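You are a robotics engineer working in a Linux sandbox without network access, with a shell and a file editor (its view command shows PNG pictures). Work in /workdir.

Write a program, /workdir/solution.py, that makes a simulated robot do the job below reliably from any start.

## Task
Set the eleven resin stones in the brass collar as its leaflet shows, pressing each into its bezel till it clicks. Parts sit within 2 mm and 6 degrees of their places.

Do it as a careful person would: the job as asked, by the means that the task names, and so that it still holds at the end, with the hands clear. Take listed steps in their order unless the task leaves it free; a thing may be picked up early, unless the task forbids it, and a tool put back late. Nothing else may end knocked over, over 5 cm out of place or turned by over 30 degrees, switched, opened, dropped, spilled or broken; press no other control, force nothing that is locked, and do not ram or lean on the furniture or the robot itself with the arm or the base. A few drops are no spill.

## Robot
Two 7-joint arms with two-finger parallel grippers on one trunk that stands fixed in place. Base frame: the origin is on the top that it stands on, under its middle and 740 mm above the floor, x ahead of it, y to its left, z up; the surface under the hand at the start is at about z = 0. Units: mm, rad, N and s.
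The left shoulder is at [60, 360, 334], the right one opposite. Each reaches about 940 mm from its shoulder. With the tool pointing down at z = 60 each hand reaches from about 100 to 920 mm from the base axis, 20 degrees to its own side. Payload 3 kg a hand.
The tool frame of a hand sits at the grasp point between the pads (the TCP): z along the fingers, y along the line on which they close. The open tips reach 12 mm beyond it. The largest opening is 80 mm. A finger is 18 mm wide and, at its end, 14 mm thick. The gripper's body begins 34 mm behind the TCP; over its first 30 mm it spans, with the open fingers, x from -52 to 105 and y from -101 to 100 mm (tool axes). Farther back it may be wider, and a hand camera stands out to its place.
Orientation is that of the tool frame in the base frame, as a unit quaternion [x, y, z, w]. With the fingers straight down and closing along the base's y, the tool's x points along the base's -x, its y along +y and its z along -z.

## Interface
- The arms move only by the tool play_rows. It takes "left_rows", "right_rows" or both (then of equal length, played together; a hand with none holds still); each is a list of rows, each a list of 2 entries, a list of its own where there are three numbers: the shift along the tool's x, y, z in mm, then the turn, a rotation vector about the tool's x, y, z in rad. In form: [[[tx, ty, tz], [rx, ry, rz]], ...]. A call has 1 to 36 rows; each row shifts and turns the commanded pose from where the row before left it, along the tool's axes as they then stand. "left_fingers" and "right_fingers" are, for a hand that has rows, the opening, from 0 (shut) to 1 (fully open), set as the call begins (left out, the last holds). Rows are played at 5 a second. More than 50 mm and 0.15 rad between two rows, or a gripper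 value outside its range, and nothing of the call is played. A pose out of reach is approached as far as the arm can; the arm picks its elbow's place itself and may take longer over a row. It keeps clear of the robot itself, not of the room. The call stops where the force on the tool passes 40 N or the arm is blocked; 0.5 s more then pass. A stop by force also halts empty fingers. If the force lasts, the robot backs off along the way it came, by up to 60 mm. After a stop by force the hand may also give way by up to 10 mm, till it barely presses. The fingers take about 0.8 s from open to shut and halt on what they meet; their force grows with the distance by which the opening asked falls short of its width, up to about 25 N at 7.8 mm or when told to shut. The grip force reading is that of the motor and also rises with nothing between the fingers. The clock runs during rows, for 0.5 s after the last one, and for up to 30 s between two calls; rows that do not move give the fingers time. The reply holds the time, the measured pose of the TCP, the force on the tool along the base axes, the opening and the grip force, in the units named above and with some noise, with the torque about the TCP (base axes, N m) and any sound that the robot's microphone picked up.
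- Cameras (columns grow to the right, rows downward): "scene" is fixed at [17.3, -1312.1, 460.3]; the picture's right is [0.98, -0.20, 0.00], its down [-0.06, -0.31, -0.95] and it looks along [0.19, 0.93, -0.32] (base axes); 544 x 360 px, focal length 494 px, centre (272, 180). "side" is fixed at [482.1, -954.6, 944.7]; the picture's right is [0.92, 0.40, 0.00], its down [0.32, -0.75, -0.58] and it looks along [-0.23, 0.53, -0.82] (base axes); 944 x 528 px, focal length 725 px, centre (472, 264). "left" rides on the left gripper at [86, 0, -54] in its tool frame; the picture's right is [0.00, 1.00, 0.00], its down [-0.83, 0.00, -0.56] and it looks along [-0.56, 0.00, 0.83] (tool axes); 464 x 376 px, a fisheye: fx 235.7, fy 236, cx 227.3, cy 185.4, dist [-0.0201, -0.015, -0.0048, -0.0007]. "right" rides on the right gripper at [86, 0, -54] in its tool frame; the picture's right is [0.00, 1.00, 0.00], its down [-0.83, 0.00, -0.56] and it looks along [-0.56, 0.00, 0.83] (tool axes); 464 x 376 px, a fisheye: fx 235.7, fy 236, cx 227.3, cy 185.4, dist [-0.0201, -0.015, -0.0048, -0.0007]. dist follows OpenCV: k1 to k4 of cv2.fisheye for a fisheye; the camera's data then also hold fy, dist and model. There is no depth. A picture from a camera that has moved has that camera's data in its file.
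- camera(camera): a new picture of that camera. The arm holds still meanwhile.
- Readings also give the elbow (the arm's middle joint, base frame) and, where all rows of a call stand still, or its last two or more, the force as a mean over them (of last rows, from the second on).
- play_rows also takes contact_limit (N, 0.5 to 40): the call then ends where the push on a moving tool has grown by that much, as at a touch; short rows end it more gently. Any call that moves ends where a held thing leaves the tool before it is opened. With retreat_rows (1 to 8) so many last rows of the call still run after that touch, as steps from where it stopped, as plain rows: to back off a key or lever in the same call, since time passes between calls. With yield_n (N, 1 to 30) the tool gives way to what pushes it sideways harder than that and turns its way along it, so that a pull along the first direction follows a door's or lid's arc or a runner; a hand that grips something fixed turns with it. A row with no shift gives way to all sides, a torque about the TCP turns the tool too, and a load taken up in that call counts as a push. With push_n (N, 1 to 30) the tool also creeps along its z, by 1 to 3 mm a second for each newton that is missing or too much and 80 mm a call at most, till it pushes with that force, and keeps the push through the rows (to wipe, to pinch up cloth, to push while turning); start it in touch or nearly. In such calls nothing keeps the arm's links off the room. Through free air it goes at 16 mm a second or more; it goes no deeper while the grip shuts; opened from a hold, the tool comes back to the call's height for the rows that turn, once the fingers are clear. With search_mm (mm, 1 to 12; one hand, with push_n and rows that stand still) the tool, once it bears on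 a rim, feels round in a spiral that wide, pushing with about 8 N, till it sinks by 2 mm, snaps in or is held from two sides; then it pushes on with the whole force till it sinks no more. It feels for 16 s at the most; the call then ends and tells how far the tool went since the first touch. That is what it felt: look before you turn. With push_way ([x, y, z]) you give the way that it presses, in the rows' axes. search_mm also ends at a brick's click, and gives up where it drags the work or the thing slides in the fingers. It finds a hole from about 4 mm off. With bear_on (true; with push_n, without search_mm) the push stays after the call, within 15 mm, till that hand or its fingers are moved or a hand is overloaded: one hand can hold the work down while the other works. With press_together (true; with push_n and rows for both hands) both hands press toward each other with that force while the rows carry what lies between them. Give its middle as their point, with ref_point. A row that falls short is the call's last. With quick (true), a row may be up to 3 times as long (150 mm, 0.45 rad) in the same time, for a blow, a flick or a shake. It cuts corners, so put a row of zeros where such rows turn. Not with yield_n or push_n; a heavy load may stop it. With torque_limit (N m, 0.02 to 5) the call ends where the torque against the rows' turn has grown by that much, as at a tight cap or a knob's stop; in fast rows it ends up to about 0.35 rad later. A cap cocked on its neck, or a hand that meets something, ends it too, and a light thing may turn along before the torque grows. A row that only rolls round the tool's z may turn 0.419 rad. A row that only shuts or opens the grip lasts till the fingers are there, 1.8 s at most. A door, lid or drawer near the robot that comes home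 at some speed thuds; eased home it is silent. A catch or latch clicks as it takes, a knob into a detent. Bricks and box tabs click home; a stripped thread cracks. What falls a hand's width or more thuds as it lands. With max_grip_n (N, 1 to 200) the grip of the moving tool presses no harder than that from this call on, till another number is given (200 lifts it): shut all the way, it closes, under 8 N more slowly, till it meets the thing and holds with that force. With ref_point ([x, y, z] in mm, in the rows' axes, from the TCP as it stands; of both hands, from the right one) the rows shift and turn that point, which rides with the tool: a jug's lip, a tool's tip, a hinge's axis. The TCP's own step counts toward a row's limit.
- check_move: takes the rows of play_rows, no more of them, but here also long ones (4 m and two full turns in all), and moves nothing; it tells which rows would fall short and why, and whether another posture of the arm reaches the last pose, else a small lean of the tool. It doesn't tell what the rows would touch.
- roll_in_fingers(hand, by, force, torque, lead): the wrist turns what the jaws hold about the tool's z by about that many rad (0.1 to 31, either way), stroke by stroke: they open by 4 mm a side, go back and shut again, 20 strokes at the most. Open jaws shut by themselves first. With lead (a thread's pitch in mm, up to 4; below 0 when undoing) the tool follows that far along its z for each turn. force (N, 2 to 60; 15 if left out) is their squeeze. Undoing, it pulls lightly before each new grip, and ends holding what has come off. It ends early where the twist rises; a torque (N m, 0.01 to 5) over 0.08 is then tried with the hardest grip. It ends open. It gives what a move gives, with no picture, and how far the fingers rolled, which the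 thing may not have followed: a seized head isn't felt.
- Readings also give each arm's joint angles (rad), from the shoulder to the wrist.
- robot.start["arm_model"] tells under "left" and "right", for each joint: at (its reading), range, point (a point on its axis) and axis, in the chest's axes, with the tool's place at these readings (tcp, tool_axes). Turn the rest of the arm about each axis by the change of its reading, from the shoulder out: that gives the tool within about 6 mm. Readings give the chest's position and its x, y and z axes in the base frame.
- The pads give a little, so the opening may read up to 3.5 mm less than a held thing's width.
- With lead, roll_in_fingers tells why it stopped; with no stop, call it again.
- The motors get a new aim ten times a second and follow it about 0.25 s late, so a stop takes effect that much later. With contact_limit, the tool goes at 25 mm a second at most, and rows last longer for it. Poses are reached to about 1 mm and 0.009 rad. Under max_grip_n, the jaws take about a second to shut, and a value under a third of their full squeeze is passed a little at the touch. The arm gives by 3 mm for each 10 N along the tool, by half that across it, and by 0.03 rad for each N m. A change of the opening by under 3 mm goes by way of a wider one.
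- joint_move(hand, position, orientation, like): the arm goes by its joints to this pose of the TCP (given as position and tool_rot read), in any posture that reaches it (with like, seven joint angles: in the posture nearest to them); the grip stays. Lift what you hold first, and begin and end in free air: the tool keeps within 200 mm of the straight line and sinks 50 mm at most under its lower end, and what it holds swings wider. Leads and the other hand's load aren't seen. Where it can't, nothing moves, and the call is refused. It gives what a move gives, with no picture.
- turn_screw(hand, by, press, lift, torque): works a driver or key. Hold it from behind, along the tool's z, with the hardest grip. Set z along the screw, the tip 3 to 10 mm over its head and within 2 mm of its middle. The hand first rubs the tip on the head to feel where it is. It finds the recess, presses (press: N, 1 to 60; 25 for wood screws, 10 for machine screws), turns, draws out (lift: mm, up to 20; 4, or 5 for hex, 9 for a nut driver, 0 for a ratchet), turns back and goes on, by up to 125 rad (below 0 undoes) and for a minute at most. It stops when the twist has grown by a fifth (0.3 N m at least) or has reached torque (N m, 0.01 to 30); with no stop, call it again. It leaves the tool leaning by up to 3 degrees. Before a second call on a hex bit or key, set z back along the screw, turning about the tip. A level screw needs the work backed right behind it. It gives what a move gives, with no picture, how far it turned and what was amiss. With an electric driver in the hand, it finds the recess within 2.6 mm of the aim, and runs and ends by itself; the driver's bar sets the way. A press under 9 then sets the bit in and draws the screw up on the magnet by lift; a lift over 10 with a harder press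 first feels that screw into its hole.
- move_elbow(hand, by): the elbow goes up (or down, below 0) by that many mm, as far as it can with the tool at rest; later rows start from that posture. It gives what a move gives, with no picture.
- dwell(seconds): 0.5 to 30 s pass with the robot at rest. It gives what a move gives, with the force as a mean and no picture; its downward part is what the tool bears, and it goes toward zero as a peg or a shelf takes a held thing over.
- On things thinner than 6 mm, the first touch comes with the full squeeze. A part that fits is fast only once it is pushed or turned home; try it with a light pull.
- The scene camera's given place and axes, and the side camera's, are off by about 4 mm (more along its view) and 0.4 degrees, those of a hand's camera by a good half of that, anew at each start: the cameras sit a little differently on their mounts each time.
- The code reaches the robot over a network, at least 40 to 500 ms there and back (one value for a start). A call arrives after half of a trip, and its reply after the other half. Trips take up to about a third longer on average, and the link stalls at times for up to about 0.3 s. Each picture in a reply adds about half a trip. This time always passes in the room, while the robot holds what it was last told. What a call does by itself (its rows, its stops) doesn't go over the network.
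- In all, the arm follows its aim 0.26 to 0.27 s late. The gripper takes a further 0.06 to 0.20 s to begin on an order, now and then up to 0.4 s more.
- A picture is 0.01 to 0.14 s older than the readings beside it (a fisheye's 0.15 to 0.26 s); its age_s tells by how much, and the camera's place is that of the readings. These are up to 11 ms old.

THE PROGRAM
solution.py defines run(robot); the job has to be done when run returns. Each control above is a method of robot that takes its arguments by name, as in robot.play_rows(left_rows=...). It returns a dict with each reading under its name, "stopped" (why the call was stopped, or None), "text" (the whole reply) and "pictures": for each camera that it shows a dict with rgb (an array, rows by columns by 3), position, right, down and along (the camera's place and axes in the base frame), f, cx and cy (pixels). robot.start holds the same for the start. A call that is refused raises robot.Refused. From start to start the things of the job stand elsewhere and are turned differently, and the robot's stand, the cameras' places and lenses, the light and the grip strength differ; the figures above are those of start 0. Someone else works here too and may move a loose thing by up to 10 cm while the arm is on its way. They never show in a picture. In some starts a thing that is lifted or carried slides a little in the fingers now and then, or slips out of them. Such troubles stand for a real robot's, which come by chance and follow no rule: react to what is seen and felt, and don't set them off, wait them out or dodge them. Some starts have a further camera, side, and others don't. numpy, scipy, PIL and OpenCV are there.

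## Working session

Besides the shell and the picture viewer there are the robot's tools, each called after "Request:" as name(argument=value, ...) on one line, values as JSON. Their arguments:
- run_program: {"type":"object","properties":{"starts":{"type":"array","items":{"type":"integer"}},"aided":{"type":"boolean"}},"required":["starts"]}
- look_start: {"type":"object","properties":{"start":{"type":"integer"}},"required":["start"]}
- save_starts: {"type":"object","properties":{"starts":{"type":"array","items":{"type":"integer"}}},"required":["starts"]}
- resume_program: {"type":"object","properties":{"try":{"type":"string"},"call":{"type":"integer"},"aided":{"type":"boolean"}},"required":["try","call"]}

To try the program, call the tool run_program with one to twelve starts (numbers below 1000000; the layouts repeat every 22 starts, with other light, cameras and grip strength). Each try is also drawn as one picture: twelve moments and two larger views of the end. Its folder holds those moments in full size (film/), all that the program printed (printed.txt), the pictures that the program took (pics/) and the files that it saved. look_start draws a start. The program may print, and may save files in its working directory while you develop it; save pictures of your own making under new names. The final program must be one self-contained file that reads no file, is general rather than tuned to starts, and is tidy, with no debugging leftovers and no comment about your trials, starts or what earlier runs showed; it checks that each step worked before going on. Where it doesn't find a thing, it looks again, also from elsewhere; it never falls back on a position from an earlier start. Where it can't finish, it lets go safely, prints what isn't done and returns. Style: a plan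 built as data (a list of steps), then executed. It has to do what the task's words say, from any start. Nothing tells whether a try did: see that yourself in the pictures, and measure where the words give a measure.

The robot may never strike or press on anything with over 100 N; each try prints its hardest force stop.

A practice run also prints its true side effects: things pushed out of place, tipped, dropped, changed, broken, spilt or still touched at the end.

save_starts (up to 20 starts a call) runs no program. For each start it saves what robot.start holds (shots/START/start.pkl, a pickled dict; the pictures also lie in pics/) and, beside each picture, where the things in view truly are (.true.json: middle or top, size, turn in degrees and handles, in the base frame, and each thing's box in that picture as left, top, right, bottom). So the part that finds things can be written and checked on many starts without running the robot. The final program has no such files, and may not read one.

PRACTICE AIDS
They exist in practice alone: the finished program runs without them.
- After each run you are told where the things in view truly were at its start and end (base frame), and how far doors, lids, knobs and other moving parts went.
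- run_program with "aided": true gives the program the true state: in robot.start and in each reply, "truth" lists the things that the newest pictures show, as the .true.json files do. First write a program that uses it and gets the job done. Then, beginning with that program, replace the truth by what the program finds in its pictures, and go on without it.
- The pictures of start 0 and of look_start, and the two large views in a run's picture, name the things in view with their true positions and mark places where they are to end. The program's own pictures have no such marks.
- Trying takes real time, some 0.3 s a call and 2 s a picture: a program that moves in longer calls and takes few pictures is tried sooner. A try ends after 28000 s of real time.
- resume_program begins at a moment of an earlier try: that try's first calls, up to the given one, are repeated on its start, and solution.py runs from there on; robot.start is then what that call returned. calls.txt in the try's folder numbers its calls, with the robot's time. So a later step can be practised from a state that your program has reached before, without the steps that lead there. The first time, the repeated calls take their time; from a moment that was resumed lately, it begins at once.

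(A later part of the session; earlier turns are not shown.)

View /workdir/v/a.png

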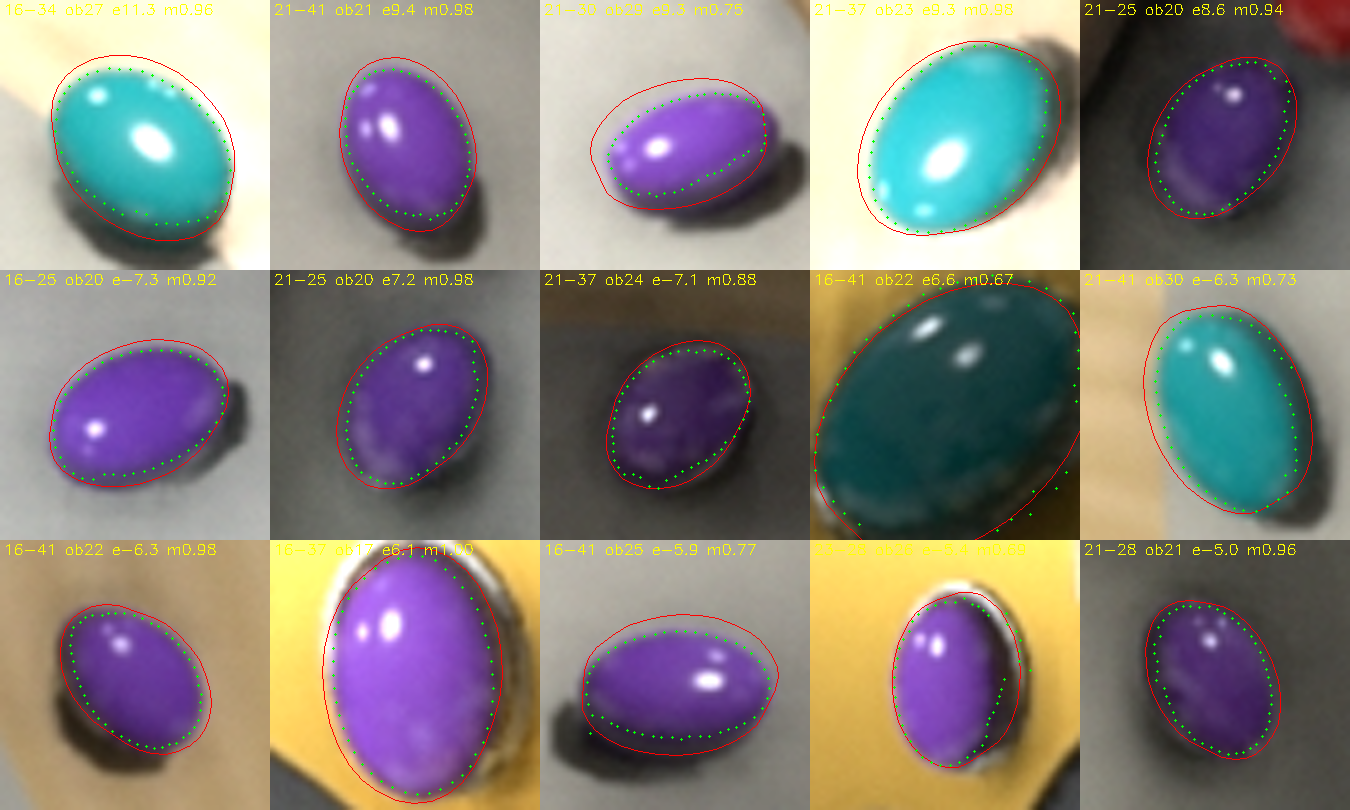

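```bash
cd /workdir && ls && cat src/a_parts.py src/b_vision.py
```

```text
ba.py
ba2.py
ba3.pkl
ba3.py
bench.py
build.sh
col.py
crops.py
dv.py
ed.py
exp.py
exp2.py
geo.py
hb.py
he.py
lib0.py
mkexp.sh
montage.py
ov.py
ov2.py
pics
rake.py
rake2.py
rake3.py
rm.py
rm2.py
rm3.py
runs
shots
sm.py
solution.py
src
st.py
st2.py
start0
tp.py
tv.py
v
xcore.py
"""Set the eleven resin stones in the brass collar, in the order of its leaflet.

The right arm does the work and its hand camera does the looking. Lengths are in mm and angles
in degrees. A pose of the tool is (x, y, z, yaw, pitch, roll): all angles zero is fingers down,
closing along y, and pitch tilts the fingertips towards the side that carries the camera.
"""
import itertools
from dataclasses import dataclass, replace
from functools import cache

import cv2
import numpy as np
from scipy.ndimage import gaussian_filter1d, map_coordinates
from scipy.optimize import least_squares
from scipy.spatial.transform import Rotation


class Setback(Exception):
    """A step did not go as intended."""


def wrap(angle, period=360.0):
    return (angle + period / 2) % period - period / 2


def heading(yaw):
    yaw = np.radians(yaw)
    return np.stack([np.cos(yaw), np.sin(yaw), 0 * yaw], axis=-1)


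def spin(yaw):
    return np.array([heading(yaw), heading(yaw + 90), UP]).T


def length(vectors):
    return np.linalg.norm(vectors, axis=-1)


def unit(vectors):
    return vectors / length(vectors)[..., None]


def at_height(points, z):
    return np.c_[points[:, :2], np.broadcast_to(z, len(points))]


UP = np.array([0.0, 0.0, 1.0])


# The stones and the collar ------------------------------------------------------------------

WALL = 8.0          # height of a stone's upright side


@dataclass(frozen=True)
class Cut:
    """A kind of stone: half sizes a and b along its own x and y, no sides if it is domed."""
    name: str
    sides: int
    a: float
    b: float
    height: float
    hues: tuple         # the range of its hue
    tint: tuple         # weights of red, green and blue that set it off from other things

    @property
    def period(self):
        """The turn that leaves the outline as it was, or None for a round stone."""
        return 360 / self.sides if self.sides else 180 if self.a != self.b else None

    def outline(self):
        if self.sides:
            turns = (np.arange(self.sides) + 0.5) * 360 / self.sides
            return heading(turns) * self.a / np.cos(np.pi / self.sides)
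        return heading(np.arange(0, 360, 12)) * [self.a, self.b, 0]

    def layers(self):
        """(scale of the outline, height) from the foot to the top."""
        if self.sides:
            return [(1, 0), (1, WALL), (0.75, (WALL + self.height) / 2), (0.5, self.height)]
        dome = [(np.cos(t), WALL + (self.height - WALL) * np.sin(t)) for t in (0, 0.4, 0.8, 1.3)]
        return [(1, 0)] + dome

    def corners(self):
        outline = self.outline()
        return np.vstack([at_height(outline * scale, z) for scale, z in self.layers()])

    def width(self, yaw):
        """Width between fingers whose tool is turned by yaw against the stone."""
        return 2 * (self.outline() @ heading(yaw + 90)).max()

    def rim(self, outside, count=30):
        """Points that far outside the outline, and the outward normals there."""
        if self.sides:
            reach = self.a * np.tan(np.pi / self.sides) * np.linspace(-0.7, 0.7, count // self.sides)
            turns = np.repeat(np.arange(self.sides) * 360 / self.sides, len(reach))
            normals = heading(turns)
            points = self.a * normals + np.tile(reach, self.sides)[:, None] * np.cross(UP, normals)
        else:
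            points = self.outline()
            normals = unit(points / [self.a ** 2, self.b ** 2, 1])
        return points + outside * normals, normals


TEAL = Cut("teal", 0, 15.0, 11.0, 13.0, (160, 200), (-1.0, 0.5, 0.5))
ORANGE = Cut("orange", 4, 9.0, 9.0, 12.0, (14, 34), (1.0, -1.4, 0.4))
PURPLE = Cut("purple", 0, 11.5, 8.0, 13.0, (246, 310), (0.4, -1.0, 0.6))
RED = Cut("red", 0, 8.0, 8.0, 13.0, (-25, 14), (1.0, -1.2, 0.2))
BLUE = Cut("blue", 0, 10.5, 10.5, 13.0, (204, 244), (-0.5, -0.5, 1.0))
GREEN = Cut("green", 6, 10.4, 10.4, 12.0, (90, 156), (-0.6, 1.0, -0.4))
CUTS = (TEAL, ORANGE, PURPLE, RED, BLUE, GREEN)


@dataclass(eq=False)
class Stone:
    cut: Cut
    foot: np.ndarray    # middle of its underside
    yaw: float
    match: float = 1.0  # how well its picture fits the cut, 0 to 1

    def corners(self):
        return self.cut.corners() @ spin(self.yaw).T + self.foot

    def among(self, others, within):
        """Whether one of the others is of the same cut and lies that near."""
        return any(other.cut is self.cut and length(other.foot - self.foot) < within for other in others)


@dataclass(frozen=True)
class Bezel:
    cut: Cut
    x: float
    y: float

    def __str__(self):
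        return ("middle " if self.y == 0 else "left " if self.y > 0 else "right ") + self.cut.name


# The collar's own frame: origin under the teal bezel at table height, x towards the clasp.
BEZELS = [Bezel(TEAL, 0.0, 0.0)] + [
    Bezel(cut, x, side * y)
    for cut, x, y in ((ORANGE, 10.15, 36.75), (PURPLE, 31.9, 65.65), (RED, 62.4, 81.8),
                      (BLUE, -32.1, 21.35), (GREEN, -10.8, 64.8))
    for side in (1, -1)]
BOARD_TOP, SEAT, PLATE_TOP, RIM_TOP, PIN_TOP = 19.0, 23.0, 23.6, 26.3, 31.0
BOARD = (-69.5, 181.0, 125.0)                       # from x, to x, half width
OUTER_EDGE = (48.5, 100.9, 106.7)                   # ellipses: middle x, half length, half width
INNER_EDGE = (89.7, 70.0, 69.3)
PLATE_END = 81.0
NECK = np.array([67.0, 0.0, BOARD_TOP])             # bare board inside the collar
PINS = ((-55.0, 0.0), (-11.0, 88.7), (56.0, 107.7), (82.0, 88.0), (168.0, 0.0))
LEAFLET_FOOT, LEAFLET_SLOPE, LEAFLET_TOP = 187.0, 1.6, 270.0
BENCH_HALF_WIDTH, CLUTTER_TOP = 338.0, 55.0         # other people's things stand beyond the bench


def in_ellipse(x, y, ellipse, grow=0.0):
    middle, a, b = ellipse
    return np.hypot((x - middle) / (a + grow), y / (b + grow)) < 1


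def on_plate(x, y):
    return in_ellipse(x, y, OUTER_EDGE) & ~in_ellipse(x, y, INNER_EDGE) & (x < PLATE_END)


def on_board(x, y, grow=0.0):
    return (x > BOARD[0] - grow) & (x < BOARD[1] + grow) & (np.abs(y) < BOARD[2] + grow)


def rim_lines():
    """Points along the tops of all the bezels' rims, and the normals there."""
    rims = [b.cut.rim(1.3 if b.cut.sides else 1.1) for b in BEZELS]
    points = np.vstack([rim + [b.x, b.y, RIM_TOP] for b, (rim, _) in zip(BEZELS, rims)])
    return points, np.vstack([normals for _, normals in rims])


def plate_lines():
    """Points along the two edges of the brass plate, and the normals that point off it."""
    points, normals = [], []
    for (middle, a, b), extent, sign in ((OUTER_EDGE, 103, 1), (INNER_EDGE, 74, -1)):
        ring = heading(180 + np.linspace(-extent, extent, 60))
        points.append(ring * [a, b, 0] + [middle, 0, PLATE_TOP])
        normals.append(sign * unit(ring * [b, a, 0]))
    return np.vstack(points), np.vstack(normals)


RIM_LINES, PLATE_LINES = rim_lines(), plate_lines()


@dataclass(frozen=True)
class Collar:
    origin: np.ndarray
    yaw: float

    def to_base(self, points):
        return np.asarray(points) @ spin(self.yaw).T + self.origin

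    def to_own(self, points):
        return (np.asarray(points) - self.origin) @ spin(self.yaw)

    def shifted(self, x, y, yaw):
        return Collar(self.origin + [x, y, 0], self.yaw + yaw)

    def seated(self, bezel):
        return Stone(bezel.cut, self.to_base([bezel.x, bezel.y, SEAT]), self.yaw)


# The hand -----------------------------------------------------------------------------------

TIP, PAD, FINGER, FULL_OPENING = 12.0, 9.0, 14.0, 80.0
LENS = np.array([86.0, 0.0, -54.0])


def axes_of(pose):
    return Rotation.from_euler("ZXY", pose[..., [3, 5, 4]] + [0, 0, 180], degrees=True).as_matrix()


def pose_of(position, quaternion):
    yaw, roll, pitch = Rotation.from_quat(quaternion).as_euler("ZXY", degrees=True)
    return np.r_[position, yaw, wrap(pitch - 180), roll]


def moved(pose, shift):
    return pose + np.r_[shift, 0, 0, 0]


def placing(in_tool, point, angles):
    """The pose with these angles that puts a point of the tool at a point of the room."""
    pose = np.insert(np.array(angles, float), [0, 0, 0], 0.0, axis=-1)
    pose[..., :3] = point - axes_of(pose) @ in_tool
    return pose


def shell(low, high, spacing):
    """Points over the faces of a box."""
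    lines = [np.linspace(a, b, int(np.ceil((b - a) / spacing)) + 1) for a, b in zip(low, high)]
    points = np.array(list(itertools.product(*lines)))
    return points[((points == low) | (points == high)).any(axis=1)]


def finger_points():
    """One shut finger: a straight tip, then a shank that slants outwards."""
    points = shell((-PAD, 0, -34), (PAD, FINGER, TIP), 4.6)
    points[:, 1] += np.clip(-6 - points[:, 2], 0, 20)
    return points


FINGER_POINTS = finger_points()
BODY_BOXES = (((-20, -101, -46), (20, 101, -34), 9), ((-31, -101, -90), (31, 101, -46), 14),
              ((-52, -17, -82), (-31, 17, -47), 9), ((-50, -50, -260), (50, 50, -110), 50))
CAMERA_POINTS = np.array([(x, y, z) for x, z in ((111, -66), (96, -49), (90, -84), (76, -69))
                          for y in (-12.5, 0, 12.5)])
BODY_POINTS = np.vstack([shell(*box) for box in BODY_BOXES] + [CAMERA_POINTS])
BODY_EDGES = np.vstack([shell(low, high, 36) for low, high, _ in BODY_BOXES[:3]] + [CAMERA_POINTS])


def fingers(opening):
    left = FINGER_POINTS + [0, opening / 2, 0]
    return left, left * [1, -1, 1]


# Looking ------------------------------------------------------------------------------------

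class Shot:
    """A picture of the hand camera, with its colours balanced on the white body of the hand."""

    def __init__(self, picture, pose, opening, mount):
        self.data = picture
        left, _, right = np.linalg.svd(np.array([picture[k] for k in ("right", "down", "along")]).T)
        self.given_axes = left @ right
        self.remount(mount)
        rgb = picture["rgb"].astype(np.float32)
        rows, columns = rgb.shape[:2]
        white = np.median(rgb[-20:, columns // 3:-columns // 3].reshape(-1, 3), axis=0) + 1
        self.rgb = rgb * np.clip(white.mean() / white, 0.9, 1.1).astype(np.float32)
        smooth = cv2.GaussianBlur(self.rgb, (0, 0), 0.7)
        self.hue = wrap(cv2.cvtColor(smooth, cv2.COLOR_RGB2HSV)[..., 0] - 150) + 150
        self.saturation = np.ptp(smooth, axis=2) / (smooth.max(axis=2) + 8)
        self.shares = smooth / (smooth.sum(axis=2, keepdims=True) + 15)
        self.free = self.unhidden(pose, opening)

    def remount(self, mount):
        """Correct the camera's place by a shift and a rotation vector in its own axes."""
        self.origin = np.array(self.data["position"]) + self.given_axes @ mount[:3]
        self.axes = self.given_axes @ Rotation.from_rotvec(mount[3:], degrees=True).as_matrix()

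    def bent(self, angle):
        return angle * np.polyval(np.r_[self.data["dist"][::-1], 1], angle ** 2)

    def project(self, points):
        local = (points - self.origin) @ self.axes
        radius = np.hypot(local[..., 0], local[..., 1]) + 1e-9
        scale = self.bent(np.minimum(np.arctan2(radius, local[..., 2]), 1.4)) / radius
        data = self.data
        return local[..., :2] * scale[..., None] * [data["f"], data["fy"]] + [data["cx"], data["cy"]]

    def locate(self, pixel, z):
        """The point at height z that shows at this pixel."""
        data = self.data
        offset = (pixel - [data["cx"], data["cy"]]) / [data["f"], data["fy"]]
        radius, angles = np.hypot(*offset) + 1e-9, np.linspace(0, 1.4, 400)
        angle = np.interp(radius, self.bent(angles), angles)
        ray = self.axes @ np.r_[offset / radius * np.sin(angle), np.cos(angle)]
        return self.origin + ray * (z - self.origin[2]) / min(ray[2], -0.05)

    def unhidden(self, pose, opening):
        """Mask of the pixels that show the room, not the hand or the lens's black border."""
        mask = np.zeros(self.hue.shape, np.uint8)
        cv2.circle(mask, (int(self.data["cx"]), int(self.data["cy"])), int(0.97 * self.data["f"]), 1, -1)
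        for part in (*fingers(opening), shell((-31, -101, -60), (31, 101, -34), 20)):
            pixels = self.project(part @ axes_of(pose).T + pose[:3])
            cv2.fillConvexPoly(mask, cv2.convexHull(pixels.astype(np.int32)), 0)
        return cv2.erode(mask, np.ones((9, 9), np.uint8), borderValue=0)

    def shows(self, pixels):
        return self.sample(self.free, pixels, order=0) > 0

    def faces(self, stone):
        """Whether the picture shows all of the stone, and steeply enough to be trusted."""
        x, y, z = self.origin - stone.foot
        return np.hypot(x, y) < 0.8 * z and self.shows(self.project(stone.corners())).mean() > 0.8

    def covers(self, stone, pixel):
        """Whether the stone shows at or next to that pixel."""
        hull = cv2.convexHull(self.project(stone.corners()).astype(np.float32))
        return cv2.pointPolygonTest(hull, pixel.tolist(), True) > -3

    @staticmethod
    def sample(image, pixels, order=1):
        return map_coordinates(image, [pixels[..., 1], pixels[..., 0]], order=order)

    def profiles(self, image, pixels, normals, reach):
        """The image's values along lines through the pixels, and the distances along them."""
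        steps = np.arange(-reach, reach + 0.1, 0.25)
        return self.sample(image, pixels[:, None] + steps[:, None] * normals[:, None]), steps


def half_level(profiles):
    """Where each profile falls from its first level to its last, in pixels from its middle."""
    first, last = profiles[:, :3].mean(axis=1), profiles[:, -3:].mean(axis=1)
    share = np.clip((profiles - last[:, None]) / (first - last + 1e-6)[:, None], 0, 1)
    return (share.sum(axis=1) - profiles.shape[1] / 2) * 0.25, first, last


def spot_collar(shot):
    """A rough place of the collar from the shape of its brass plate, or None."""
    cell, half = 3.0, 42
    cells = np.arange(-170, 171) * cell
    x, y = np.meshgrid(cells + shot.origin[0], cells + shot.origin[1], indexing="ij")
    pixels = shot.project(np.dstack([x, y, np.full_like(x, PLATE_TOP)]))
    hue, saturation = shot.sample(shot.hue, pixels, 0), shot.sample(shot.saturation, pixels)
    brass = (hue > 38) & (hue < 62) & (saturation > 0.42)
    bright = shot.sample(shot.rgb[..., 0], pixels)
    dark = (saturation < 0.25) & (bright < 100) & shot.shows(pixels)
    evidence = (brass * 1.0 - dark).astype(np.float32)
    u, v = np.meshgrid(*[np.arange(-half, half + 1) * cell] * 2, indexing="ij")
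    best = (0.45, None)
    for yaw in range(-180, 180, 4):
        own = np.dstack([u, v, 0 * u]) @ spin(yaw) + [OUTER_EDGE[0], 0, 0]
        plate = on_plate(own[..., 0], own[..., 1])
        ground = in_ellipse(own[..., 0], own[..., 1], OUTER_EDGE, 14) & ~plate
        pattern = (plate / plate.sum() - ground / ground.sum()).astype(np.float32) / 2
        scores = cv2.matchTemplate(evidence, pattern, cv2.TM_CCORR)
        i, j = np.unravel_index(scores.argmax(), scores.shape)
        if scores[i, j] > best[0]:
            middle = np.array([x[i + half, 0], y[0, j + half], 0])
            best = (scores[i, j], Collar(middle - OUTER_EDGE[0] * heading(yaw), yaw))
    return best[1]


def trace_collar(shot, collar, reach):
    """Find the collar's lines within reach (pixels) of where they should be.

    Returns the points of the collar that were seen, their pixels and the lines' normals there.
    """
    found = []
    for lines in (RIM_LINES, PLATE_LINES):
        own, outward = lines
        points = collar.to_base(own)
        pixels = shot.project(points)
        along = shot.project(collar.to_base(own + 0.1 * np.cross(UP, outward))) - pixels
        normals = unit(along[:, ::-1] * [-1, 1])
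        if lines is RIM_LINES:
            values, steps = shot.profiles(1 - shot.saturation, pixels, normals, reach + 2)
            base = np.maximum(values[:, :3].mean(axis=1), values[:, -3:].mean(axis=1))
            rise = values.max(axis=1) - base
            weights = np.clip(values - (base + 0.35 * rise)[:, None], 0, None)
            offsets = weights @ steps / (weights.sum(axis=1) + 1e-9)
            good = (base < 0.65) & (rise > 0.1)
        else:
            offsets, brass, board = half_level(shot.profiles(shot.rgb[..., 0], pixels, normals, reach + 2)[0])
            side_hidden = ((shot.origin - points) * (outward @ spin(collar.yaw).T)).sum(axis=1) < 10
            good = (brass > 1.5 * board) & side_hidden
        good &= shot.shows(pixels)
        found.append((own[good], (pixels + offsets[:, None] * normals)[good], normals[good]))
    return [np.vstack(part) for part in zip(*found)]


def fit_collar(shots, collar, reaches, mount=None):
    """Refine the collar's place and, if one is given, the camera's mount.

    Returns both, and the number of traced points in each picture that agree with the fit.
    """
    def apply(change):
        if mount is not None:
            for shot in shots:
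                shot.remount(mount + change[3:])
        return collar.shifted(*change[:3])

    def misses(change):
        trial = apply(change)
        parts = [((shot.project(trial.to_base(own)) - pixels) * normals).sum(axis=1)
                 for shot, (own, pixels, normals) in zip(shots, traces)]
        return np.concatenate(parts + [0.1 * change])

    change = np.zeros(3 if mount is None else 9)
    for reach in reaches:
        traces = [trace_collar(shot, apply(change), reach) for shot in shots]
        change = least_squares(misses, change, loss="soft_l1", f_scale=0.3).x
    agreeing = (np.abs(misses(change)[:-len(change)]) < 0.7).sum() / len(shots)
    return apply(change), None if mount is None else mount + change[3:], agreeing


def silhouette(pixels, count=48):
    """Points spread round the hull of the pixels, as weights of them, and their normals."""
    hull = cv2.convexHull(pixels.astype(np.float32), returnPoints=False).ravel()
    sides = pixels[np.roll(hull, -1)] - pixels[hull]
    ends = np.r_[0, np.cumsum(np.linalg.norm(sides, axis=1))]
    place = np.interp((np.arange(count) + 0.5) / count * ends[-1], ends, np.arange(len(ends)))
    side, weights = place.astype(int), np.zeros((count, len(pixels)))
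    weights[np.arange(count), hull[side]] = 1 - place % 1
    weights[np.arange(count), np.roll(hull, -1)[side]] += place % 1
    return weights, unit(sides[side, ::-1] * [1, -1])


def fit_stone(shot, stone, reaches=(3, 2, 2), slide=None):
    """Refine a stone's place and turn on its outline in the picture; its height is kept.

    A stone between the pads can only move along slide, and only its two free ends count.
    """
    corners = stone.cut.corners()
    tint = shot.rgb @ np.array(stone.cut.tint, np.float32)
    brightness = shot.rgb.sum(axis=2) + 15

    def changed(change):
        if slide is not None:
            return Stone(stone.cut, stone.foot + change[0] * slide, stone.yaw)
        return Stone(stone.cut, stone.foot + [*change[:2], 0], stone.yaw + change[2])

    def pixels_at(change):
        trial = changed(change)
        return shot.project(corners @ spin(trial.yaw).T + trial.foot)

    def misses(change):
        gaps = ((weights @ pixels_at(change) - edges) * normals).sum(axis=1) + change[3]
        return np.r_[gaps[sharp], change * [0.01, 0.01, 0.02, 0.3]]

    change = np.zeros(4)
    for reach in reaches:
        weights, normals = silhouette(pixels_at(change))
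        if slide is not None:
            weights, normals = (part[np.abs(normals[:, 1]) > 0.75] for part in (weights, normals))
        expected = weights @ pixels_at(change) + change[3] * normals
        values, steps = shot.profiles(tint, expected, normals, reach + 2.5)
        share = values / shot.profiles(brightness, expected, normals, reach + 2.5)[0].clip(15)
        fall = -gaussian_filter1d(share, 3, axis=1, order=1)[:, 10:-10]
        steepest = fall.argmax(axis=1) + 10
        window = np.take_along_axis(values, steepest[:, None] + np.arange(-9, 10), axis=1)
        edges = expected + (steps[steepest] + half_level(window)[0])[:, None] * normals
        sharp = fall.max(axis=1) > 0.004
        change = least_squares(misses, change, loss="cauchy", f_scale=0.4).x
    return replace(changed(change), match=(np.abs(misses(change)[:-4]) < 0.8).sum() / len(sharp))


def patches(shot, cut):
    """The hulls of the picture's patches of that stone's colour, at a weak and a strong level."""
    tinge = (shot.shares @ cut.tint) * (shot.hue > cut.hues[0]) * (shot.hue < cut.hues[1])
    for level in (0.08, 0.125):
        mask = (tinge > level).astype(np.uint8)
        for operation in (cv2.MORPH_CLOSE, cv2.MORPH_OPEN):
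            mask = cv2.morphologyEx(mask, operation, np.ones((3, 3), np.uint8))
        contours, _ = cv2.findContours(mask, cv2.RETR_EXTERNAL, cv2.CHAIN_APPROX_NONE)
        yield from (cv2.convexHull(c)[:, 0].astype(np.float32) for c in contours if cv2.contourArea(c) > 15)


def stone_from_patch(shot, cut, hull, floor):
    """The stone, lying at that height, that would give this patch; None if the size is wrong."""
    moments = cv2.moments(hull)
    middle = np.array([moments["m10"], moments["m01"]]) / moments["m00"]
    foot = shot.locate(middle, floor + 5.5) - 5.5 * UP
    ways = heading(np.arange(0, 360, 10))[:, :2].T
    guesses = [Stone(cut, foot, yaw) for yaw in np.arange(0, cut.period or 1, 7.5)]

    def unlikeness(stone):
        excess = (shot.project(stone.corners()) @ ways).max(axis=0) - (hull @ ways).max(axis=0)
        return np.std(excess + np.roll(excess, 18))

    guess = min(guesses, key=unlikeness)
    area = cv2.contourArea(cv2.convexHull(shot.project(guess.corners()).astype(np.float32)))
    return fit_stone(shot, guess) if 0.4 < moments["m00"] / area < 1.6 else None


def find_stones(shot, collar, known=()):
    """The stones on and round the board that this picture shows, other than the known ones."""
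    def place(pixel, floor):
        return collar.to_own(shot.locate(pixel, collar.origin[2] + floor + 6))[:2]

    stones = []
    for cut in CUTS:
        for hull in patches(shot, cut):
            middle = hull.mean(axis=0)
            settled = [*known, *(stone for stone in stones if stone.match > 0.85)]
            if any(stone.cut is cut and shot.covers(stone, middle) for stone in settled):
                continue
            floor = 0.0
            if on_board(*place(middle, floor), grow=3):
                floor = RIM_TOP - 1 if on_plate(*place(middle, RIM_TOP - 1)) else BOARD_TOP
            x, y = place(middle, floor)
            if -280 < x < LEAFLET_FOOT + 15 and abs(y) < BENCH_HALF_WIDTH + 5:
                stone = stone_from_patch(shot, cut, hull, collar.origin[2] + floor)
                stones += [stone] if stone and stone.match > 0.4 else []
    stones.sort(key=lambda stone: -stone.match)
    return [stone for k, stone in enumerate(stones) if not stone.among(stones[:k], 12)]
```

```bash
cd /workdir && cat src/c_plan.py src/d_arm.py
```

```text
# Room for the hand --------------------------------------------------------------------------

SHOULDER = np.array([60.0, -360.0, 334.0])
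MOST_TWIST = 108.0
LEAST_SPAN = 215.0                                  # shoulder to wrist with the elbow fully bent
COLUMNS = (((66.0, -354.0), 99.0), ((0.0, 0.0), 80.0))      # keep-outs: arm's foot, camera pole
FINGER_LEEWAY = 8.0                                 # the fingers may come this much closer to them
MARGINS = (4, 2, 1, 0)
CARRY_HEIGHT = 50.0                                 # of the fingertips on their way


def bearing_of(point):
    return np.degrees(np.arctan2(point[..., 1] - SHOULDER[1], point[..., 0] - SHOULDER[0]))


def twist_of(pose):
    """The tool's yaw against the direction in which the arm points."""
    return wrap(pose[..., 3] - bearing_of(pose))


def line(start, end, step):
    """Poses from start to end, at most step apart, turning the way that the wrist allows."""
    change = end - start
    change[3] = bearing_of(end) + twist_of(end) - bearing_of(start) - twist_of(start)
    count = int(max(length(change[:3]) / step, np.abs(change[3:]).sum() / 8)) + 1
    return start + np.linspace(0, 1, count + 1)[:, None] * change


def chain(poses, step):
    return np.vstack([poses[0]] + [line(a, b, step)[1:] for a, b in zip(poses, poses[1:])])


def carried(points, poses):
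    """Points of the tool's frame in the base frame, for each of the poses."""
    return points @ axes_of(poses).transpose(0, 2, 1) + poses[:, None, :3]


def wrist_spans(poses):
    """Distances from the shoulder to the wrist joint, with the elbow up."""
    along = axes_of(poses)[:, :, 2]
    flange = poses[:, :3] - 207 * along - SHOULDER
    wrist = flange - 88 * heading(bearing_of(poses))
    for _ in range(4):
        span, way = length(wrist)[:, None], unit(wrist)
        bend = np.arccos(np.clip((span ** 2 + 393 ** 2 - 327 ** 2) / (2 * 393 * span), -1, 1)) + 0.21
        forearm = way * np.cos(bend) - unit(UP - way * way[:, 2:]) * np.sin(bend)
        wrist = flange - 88 * unit(forearm - along * (forearm * along).sum(axis=1)[:, None])
    return length(wrist)


def leeway(poses, opening):
    """How far each pose is from the limits of the robot itself."""
    tips = [(x, side * (opening / 2 + FINGER), TIP) for x in (-PAD, PAD) for side in (-1, 1)]
    rooms = [wrist_spans(poses) - LEAST_SPAN, MOST_TWIST - np.abs(twist_of(poses))]
    for own, extra in ((np.array(tips), FINGER_LEEWAY), (BODY_EDGES, 0.0)):
        points = carried(own, poses)[..., :2]
        rooms += [length(points - centre).min(axis=1) - radius + extra for centre, radius in COLUMNS]
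    return np.min(rooms, axis=0)


class Terrain:
    """A height map, in the collar's frame, of all that the hand has to keep clear of."""
    CORNER, SIZE = np.array([-330, -520]), (760, 1040)

    def __init__(self, collar, stones):
        self.collar, self.stones = collar, stones
        x, y = np.ogrid[tuple(slice(c, c + n) for c, n in zip(self.CORNER, self.SIZE))]
        heights = np.zeros(self.SIZE)
        heights[(np.abs(x - 133) < 14) & (np.abs(y) < 148)] = 7             # the board's brackets
        heights[on_board(x, y)] = BOARD_TOP
        heights[in_ellipse(x, y, INNER_EDGE, 9) & ~in_ellipse(x, y, INNER_EDGE)] = PLATE_TOP
        heights[on_plate(x, y)] = RIM_TOP
        for pin_x, pin_y in PINS:
            heights[np.hypot(x - pin_x, np.abs(y) - pin_y) < 2.6] = PIN_TOP
        heights = np.maximum(heights, CLUTTER_TOP * (np.abs(y) > BENCH_HALF_WIDTH))
        heights = np.maximum(heights, np.minimum((x - LEAFLET_FOOT) * LEAFLET_SLOPE, LEAFLET_TOP))
        heights = heights.astype(np.float32)
        for stone in stones:
            for scale, z in stone.cut.layers()[1:]:
                layer = collar.to_own(scale * stone.cut.outline() @ spin(stone.yaw).T + stone.foot)
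                cells = np.round(layer[:, 1::-1] - self.CORNER[::-1]).astype(np.int32)
                cv2.fillConvexPoly(heights, cells, float(layer[0, 2] + min(z + 1.5, stone.cut.height)))
        self.grown = {m: cv2.dilate(heights, cv2.getStructuringElement(cv2.MORPH_ELLIPSE, (2 * m + 1,) * 2))
                      for m in (*MARGINS, 7)}

    def gap(self, points, margin):
        """Least height of the points over the map, with everything on it widened by margin."""
        own = self.collar.to_own(points)
        cells = np.clip(np.round(own[..., :2] - self.CORNER).astype(int), 0, np.subtract(self.SIZE, 1))
        return (own[..., 2] - self.grown[margin][cells[..., 0], cells[..., 1]]).min(axis=-1)

    def admitted(self, poses, opening, margin, load=None, least_leeway=None):
        """At which of the poses there is room for the hand and its load (in the tool's frame)."""
        good = leeway(poses, opening) > (margin if least_leeway is None else least_leeway)
        parts = [(np.vstack(fingers(opening)), margin, 0.3),
                 (BODY_POINTS, 7 if margin > 2 else 4, 1.5 + margin / 2)]
        for own, widening, least in parts + ([] if load is None else [(load, margin // 2, -0.6)]):
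            chosen = np.flatnonzero(good)
            for first in range(0, len(chosen), 500):
                batch = chosen[first:first + 500]
                good[batch] = self.gap(carried(own, poses[batch]), widening) > least
        return good

    def admits(self, poses, *args, **options):
        return self.admitted(np.atleast_2d(poses), *args, **options).all()

    def routes(self, start, end, opening, load):
        """Ways between two poses above the work, the shortest first."""
        def exits(pose):
            steps = ((0, 25), (35, 10), (-50, 20), (60, 0), (80, 30), (-100, 40))
            return [moved(pose, out * heading(bearing_of(pose)) + up * UP) for out, up in steps]

        def roomy(a, b, margin, least_leeway):
            return self.admits(line(a, b, 8)[1:], opening, margin, load, least_leeway=least_leeway)

        def gates(pose):
            least = min(leeway(pose[None], opening)[0] - 2, -4)
            return [pose] + [gate for gate in exits(pose) if roomy(pose, gate, 0, least)]

        firsts, lasts = gates(start), gates(end)
        hubs = [[]] + [[np.r_[SHOULDER[:2] + 275 * heading(b)[:2], 95, b, 30, 0]] for b in (-30, 0, 30, 60)]
        ways = [[a, *hub, b] for a in firsts for hub in hubs for b in lasts]
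        for way in sorted(ways, key=lambda w: length(np.diff([start, *w, end], axis=0)[:, :3]).sum()):
            if all(roomy(a, b, 4, 4) for a, b in zip(way, way[1:])):
                yield [*way, end]


# Ways to meet a stone -----------------------------------------------------------------------

def slant(pose, lean):
    """The shift that lifts the hand by 1 mm, along its own axis (lean 1) or upright (lean 0)."""
    along = axes_of(pose)[:, 2]
    return UP + lean * along * [1, 1, 0] / along[2]


class Approach:
    def raised(self, stone, rise):
        pose = self.pose(stone)
        return pose + np.multiply.outer(rise, np.r_[slant(pose, self.lean), 0, 0, 0])

    def descent(self, stone, collar):
        """Poses from the height at which the hand travels down to the stone."""
        top = max(collar.origin[2] + CARRY_HEIGHT - stone.foot[2] - self.height, 20)
        return self.raised(stone, np.array([top] + [r for r in (31, 22, 15, 9, 4, self.lowest) if r < top]))


@dataclass(frozen=True)
class Grip(Approach):
    turn: float             # the tool's yaw against the stone's
    pitch: float
    lean: float = 1.0
    play: float = 4.0       # between each open finger and the stone
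    height: float = 3.8     # of the pads' lower corner over the stone's foot
    lowest: float = 0.0     # the hand may stay this far above its pose
    least_margin = 2

    def opening(self, stone):
        return stone.cut.width(self.turn) + 2 * self.play

    def pose(self, stone):
        """The pads' lower corners go just behind the middle of the stone's side."""
        yaw, sense = stone.yaw + self.turn, -1 if self.pitch < 0 else 1
        lead = sense * min(PAD, 1.1 / np.tan(np.radians(abs(self.pitch) + 0.1)))
        corner = stone.foot + self.height * UP + lead * heading(yaw)
        return placing([-sense * PAD, 0, TIP], corner, (yaw, self.pitch, 0))

    def work(self, stone):
        return [self.pose(stone)]

    def load(self, stone):
        """The stone's corners in the tool's frame, once it is held."""
        pose = self.pose(stone)
        return (stone.corners() - pose[:3]) @ axes_of(pose)

    def fits(self, stone, terrain, margin):
        """Whether there is room on the whole way down, with open fingers and with the stone."""
        poses, opening = self.descent(stone, terrain.collar), self.opening(stone)
        shut = opening - 2 * self.play
        return (terrain.admits(poses, opening, margin) and terrain.admits(poses[-1], shut, margin)
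                and terrain.admits(poses[:-1], shut, margin, self.load(stone)))


@dataclass(frozen=True, eq=False)
class Drag(Approach):
    """The corner of one open finger bears on the stone's top and slides it over the mat."""
    offset: np.ndarray      # the tool's pose, its position taken from the stone's foot
    shift: np.ndarray
    height: float
    lean: float
    lowest = 0.0
    least_margin = 1

    def opening(self, stone):
        return FULL_OPENING

    def pose(self, stone):
        return moved(self.offset, stone.foot)

    def work(self, stone):
        return [moved(self.pose(stone), shift - 2 * UP) for shift in (0, self.shift)]

    def fits(self, stone, terrain, margin):
        poses = self.descent(stone, terrain.collar)
        poses = np.vstack([line(pose, moved(pose, self.shift), 6) for pose in poses])
        return terrain.admits(poses, FULL_OPENING, margin, least_leeway=-4)


def square_turns(cut):
    """The tool's yaws against a stone at which the pads lie flat on its sides."""
    if cut.period is None:
        return np.arange(-180.0, 180.0, 10.0)
    return wrap(np.arange(0, 360, cut.period) + (90 if cut.sides else 0))


def ranked(grips, stone, terrain, margins):
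    """The grips that fit, the handiest and roomiest first."""
    poses = np.array([grip.raised(stone, grip.lowest) for grip in grips])
    hopeful = terrain.admitted(poses, min(grip.opening(stone) for grip in grips), min(margins))
    options = [(abs(grip.pitch - 25) / 5 + (twist / 45) ** 2 + 1 - grip.lean + 10 / (margin + 1), k, margin)
               for k, (grip, twist) in enumerate(zip(grips, twist_of(poses))) if hopeful[k]
               for margin in margins]
    for _, k, margin in sorted(options):
        if hopeful[k] and grips[k].fits(stone, terrain, margin):
            hopeful[k] = False
            yield grips[k]


def setting_grip(target, terrain, pitch):
    """The best way to bring a stone, held at that pitch, down into its bezel, or None."""
    grips = [Grip(turn, pitch, lean=0.0, play=1.5, lowest=1.5) for turn in square_turns(target.cut)]
    return next(ranked(grips, target, terrain, MARGINS), None)


def direct_grips(stone, target, terrain, margins=(4, 2)):
    """Grips from which the stone can go straight into its bezel."""
    grips = [Grip(turn, pitch, lean) for turn in square_turns(stone.cut)
             for pitch in (25, 30, 35) for lean in (1.0, 0.0)]
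    settable = cache(lambda pitch: setting_grip(target, terrain, pitch))
    if not on_plate(*terrain.collar.to_own(stone.foot)[:2]):
        yield from (grip for grip in ranked(grips, stone, terrain, margins) if settable(grip.pitch))


def rough_grips(stone, terrain, margins=(4, 2)):
    """Any grips that get the stone off an awkward place."""
    turns = np.arange(-180.0, 180.0, 90.0) if stone.cut.period == 180 else square_turns(stone.cut)
    grips = [Grip(turn, pitch, lean, play=3.0, height=3.0) for turn in turns
             for pitch in (0, 10, 20, 25, 30, 35, 40, 44) for lean in (1.0, 0.0)]
    return ranked(grips, stone, terrain, margins)


def open_spots(collar):
    """Places on the mat beside the board, where the hand has room to turn any way."""
    return collar.to_base([(x, side * y, 0) for x in range(-20, 81, 20) for y in range(165, 270, 20)
                           for side in (-1, 1)])


def resting_places(stone, grip, terrain):
    """Where, and how turned, a stone held by that grip can be put down and be handy."""
    def awkwardness(spot):
        crowding = sum(max(0, 70 - length(spot - other.foot)) for other in terrain.stones)
        return length(spot - stone.foot) / 10 + crowding

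    for spot in sorted(open_spots(terrain.collar), key=awkwardness):
        for twist in sorted(range(-80, 81, 20), key=abs):
            placed = Stone(stone.cut, spot, bearing_of(spot) + twist - grip.turn)
            if grip.fits(placed, terrain, 4):
                yield placed


def drags(stone, terrain):
    """Drags that end where the stone can be gripped, then those that bring it nearer to that."""
    outward = heading(bearing_of(stone.foot))
    angles = np.array(list(itertools.product(
        np.arange(-100, 101, 5) + bearing_of(stone.foot), np.arange(10, 58, 2.5), range(-15, 16, 3))))
    poses, costs = [], []
    for side, (inset, off_top) in itertools.product((-1, 1), ((3, 0), (0, 0), (0, 0.25 * stone.cut.b))):
        top = stone.foot + stone.cut.height * UP + off_top * outward
        trials = placing([-PAD, side * (FULL_OPENING / 2 + FINGER - inset), TIP], top, angles)
        trials = trials[terrain.admitted(trials, FULL_OPENING, 2, least_leeway=-3)]
        poses.append(trials)
        costs.append(off_top - inset + np.abs(trials[:, 5]) / 8 + np.abs(trials[:, 4] - 30) / 20)
    poses, costs = np.vstack(poses), np.concatenate(costs)
    if not len(poses):
        return
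    costs -= np.minimum(leeway(poses, FULL_OPENING), 8)
    poses = poses[np.argsort(costs)][::1 + len(poses) // 250]
    slides = []
    for way in heading(np.arange(0, 360, 15)):
        left = poses
        for distance in range(8, 161, 8):
            shift = distance * way
            left = left[terrain.admitted(moved(left, shift), FULL_OPENING, 2, least_leeway=-3)]
            if not len(left) or terrain.gap(stone.corners() + shift, 4 if distance > 8 else 0) < -0.6:
                break
            if distance % 16 == 0:
                slides.append((shift, left))

    def ways(shift, left):
        options = (Drag(moved(pose, -stone.foot), shift, stone.cut.height, lean)
                   for pose in left[:12] for lean in (1.0, 0.0))
        return itertools.islice((drag for drag in options if drag.fits(stone, terrain, 2)), 3)

    def remoteness(slide):
        return length(open_spots(terrain.collar) - stone.foot - slide[0]).min()

    for shift, left in sorted(slides, key=lambda slide: length(slide[0])):
        if any(rough_grips(replace(stone, foot=stone.foot + shift), terrain, (4,))):
            yield from ways(shift, left)
    for slide in sorted(slides, key=remoteness):
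        yield from ways(*slide)


def viewpoints(point, terrain):
    """Poses that give a close look at a point."""
    for distance, pitch, twist in itertools.product((55, 85, 120, 170), (25, 35, 45), (0, -30, 30, -70, 70)):
        pose = placing([0, 0, distance], point + 19 * UP, (bearing_of(point) + twist, pitch, 0))
        if terrain.admits(pose, FULL_OPENING, 4, least_leeway=10):
            yield pose


# The arm ------------------------------------------------------------------------------------

REST = [[0.0, 0.0, 0.0], [0.0, 0.0, 0.0]]
MOST_ROWS = 36


def rows_along(poses):
    back = axes_of(poses[:-1]).transpose(0, 2, 1)
    shifts = back @ np.diff(poses[:, :3], axis=0)[..., None]
    turns = Rotation.from_matrix(back @ axes_of(poses[1:])).as_rotvec()
    return np.stack([shifts[..., 0], turns], axis=1).tolist()


class Arm:
    """The right arm. Every move is reckoned from the pose that was last measured."""

    def __init__(self, robot):
        self.robot, self.reading = robot, dict(robot.start)
        self.mount = np.zeros(6)
        self.clicks = 0

    @property
    def pose(self):
        return pose_of(self.reading["right_position"], self.reading["right_tool_rot"])

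    @property
    def gap(self):
        return self.reading["right_finger_gap"]

    def note(self, reply):
        """Keep a reply's readings; returns why the call was stopped, if it was."""
        self.reading.update(reply)
        self.clicks += "snap" in str(reply.get("heard"))
        return reply.get("stopped")

    def play(self, rows, opening=None, **options):
        if opening is not None:
            options["right_fingers"] = float(np.clip(opening / FULL_OPENING, 0, 1))
        for first in range(0, len(rows), MOST_ROWS):
            stop = self.note(self.robot.play_rows(right_rows=rows[first:first + MOST_ROWS], **options))
            if stop:
                return stop
        return None

    def reaches(self, *poses):
        rows = rows_along(chain([self.pose, *poses], 45))
        coarse = rows if len(rows) <= MOST_ROWS else rows_along(np.array([self.pose, *poses]))
        return "fall short" not in self.robot.check_move(right_rows=coarse)["text"]

    def go(self, *poses, step=35.0, opening=None):
        """Move through free air."""
        stop = self.play(rows_along(chain([self.pose, *poses], step)) + [REST], opening)
        miss = length(self.pose[:3] - poses[-1][:3])
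        if stop or miss > 10:
            raise Setback(f"the arm stopped {miss:.0f} mm short ({stop})")

    def go_by_joints(self, pose, like):
        orientation = Rotation.from_matrix(axes_of(pose)).as_quat().tolist()
        self.note(self.robot.joint_move(hand="right", position=pose[:3].tolist(), orientation=orientation, like=like))

    def settle(self, pose, tolerance=0.8):
        """Work off the small error that friction leaves."""
        for _ in range(4):
            miss = pose - self.pose
            if np.abs(miss[:3]).max() < tolerance and np.abs(wrap(miss[3:])).max() < 2 * tolerance:
                return
            self.go(pose)

    def feel(self, pose, limit=4.0, step=0.8):
        """Creep towards a pose; True if the hand touched something on the way."""
        return bool(self.play(rows_along(line(self.pose, pose, step)) + [REST], contact_limit=limit))

    def pushing(self, force):
        """Options that make a call push straight down."""
        return {"push_n": force, "push_way": (-UP @ axes_of(self.pose)).tolist()}

    def slide(self, shift, force):
        """Move slowly sideways while bearing down, for as long as the hand keeps its height."""
        self.play([REST] * 4, **self.pushing(force))
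        for pose in line(self.pose, moved(self.pose, shift), 20)[1:]:
            rows = rows_along(line(self.pose, np.r_[pose[:2], self.pose[2], pose[3:]], 1.3))
            if self.play(rows, **self.pushing(force)) or self.pose[2] < pose[2] - 2:
                return

    def twist(self, angle, force):
        """Turn about the upright while bearing down."""
        turning = line(self.pose, self.pose + [0, 0, 0, angle, 0, 0], 1)
        self.play(rows_along(turning) + [REST] * 5, **self.pushing(force))

    def set_fingers(self, opening):
        self.play([REST] * 4, opening)

    def shot(self):
        self.play([REST])
        picture = self.robot.camera(camera="right")["pictures"]["right"]
        return Shot(picture, self.pose, self.gap, self.mount)

    def park_left(self, *points):
        pose = pose_of(self.reading["left_position"], self.reading["left_tool_rot"])
        for point in points:
            count = int(length(point - pose[:3]) / 40) + 1
            shift = (point - pose[:3]) @ axes_of(pose) / count
            self.note(self.robot.play_rows(left_rows=[[shift.tolist(), REST[1]]] * count))
            pose[:3] = point
```

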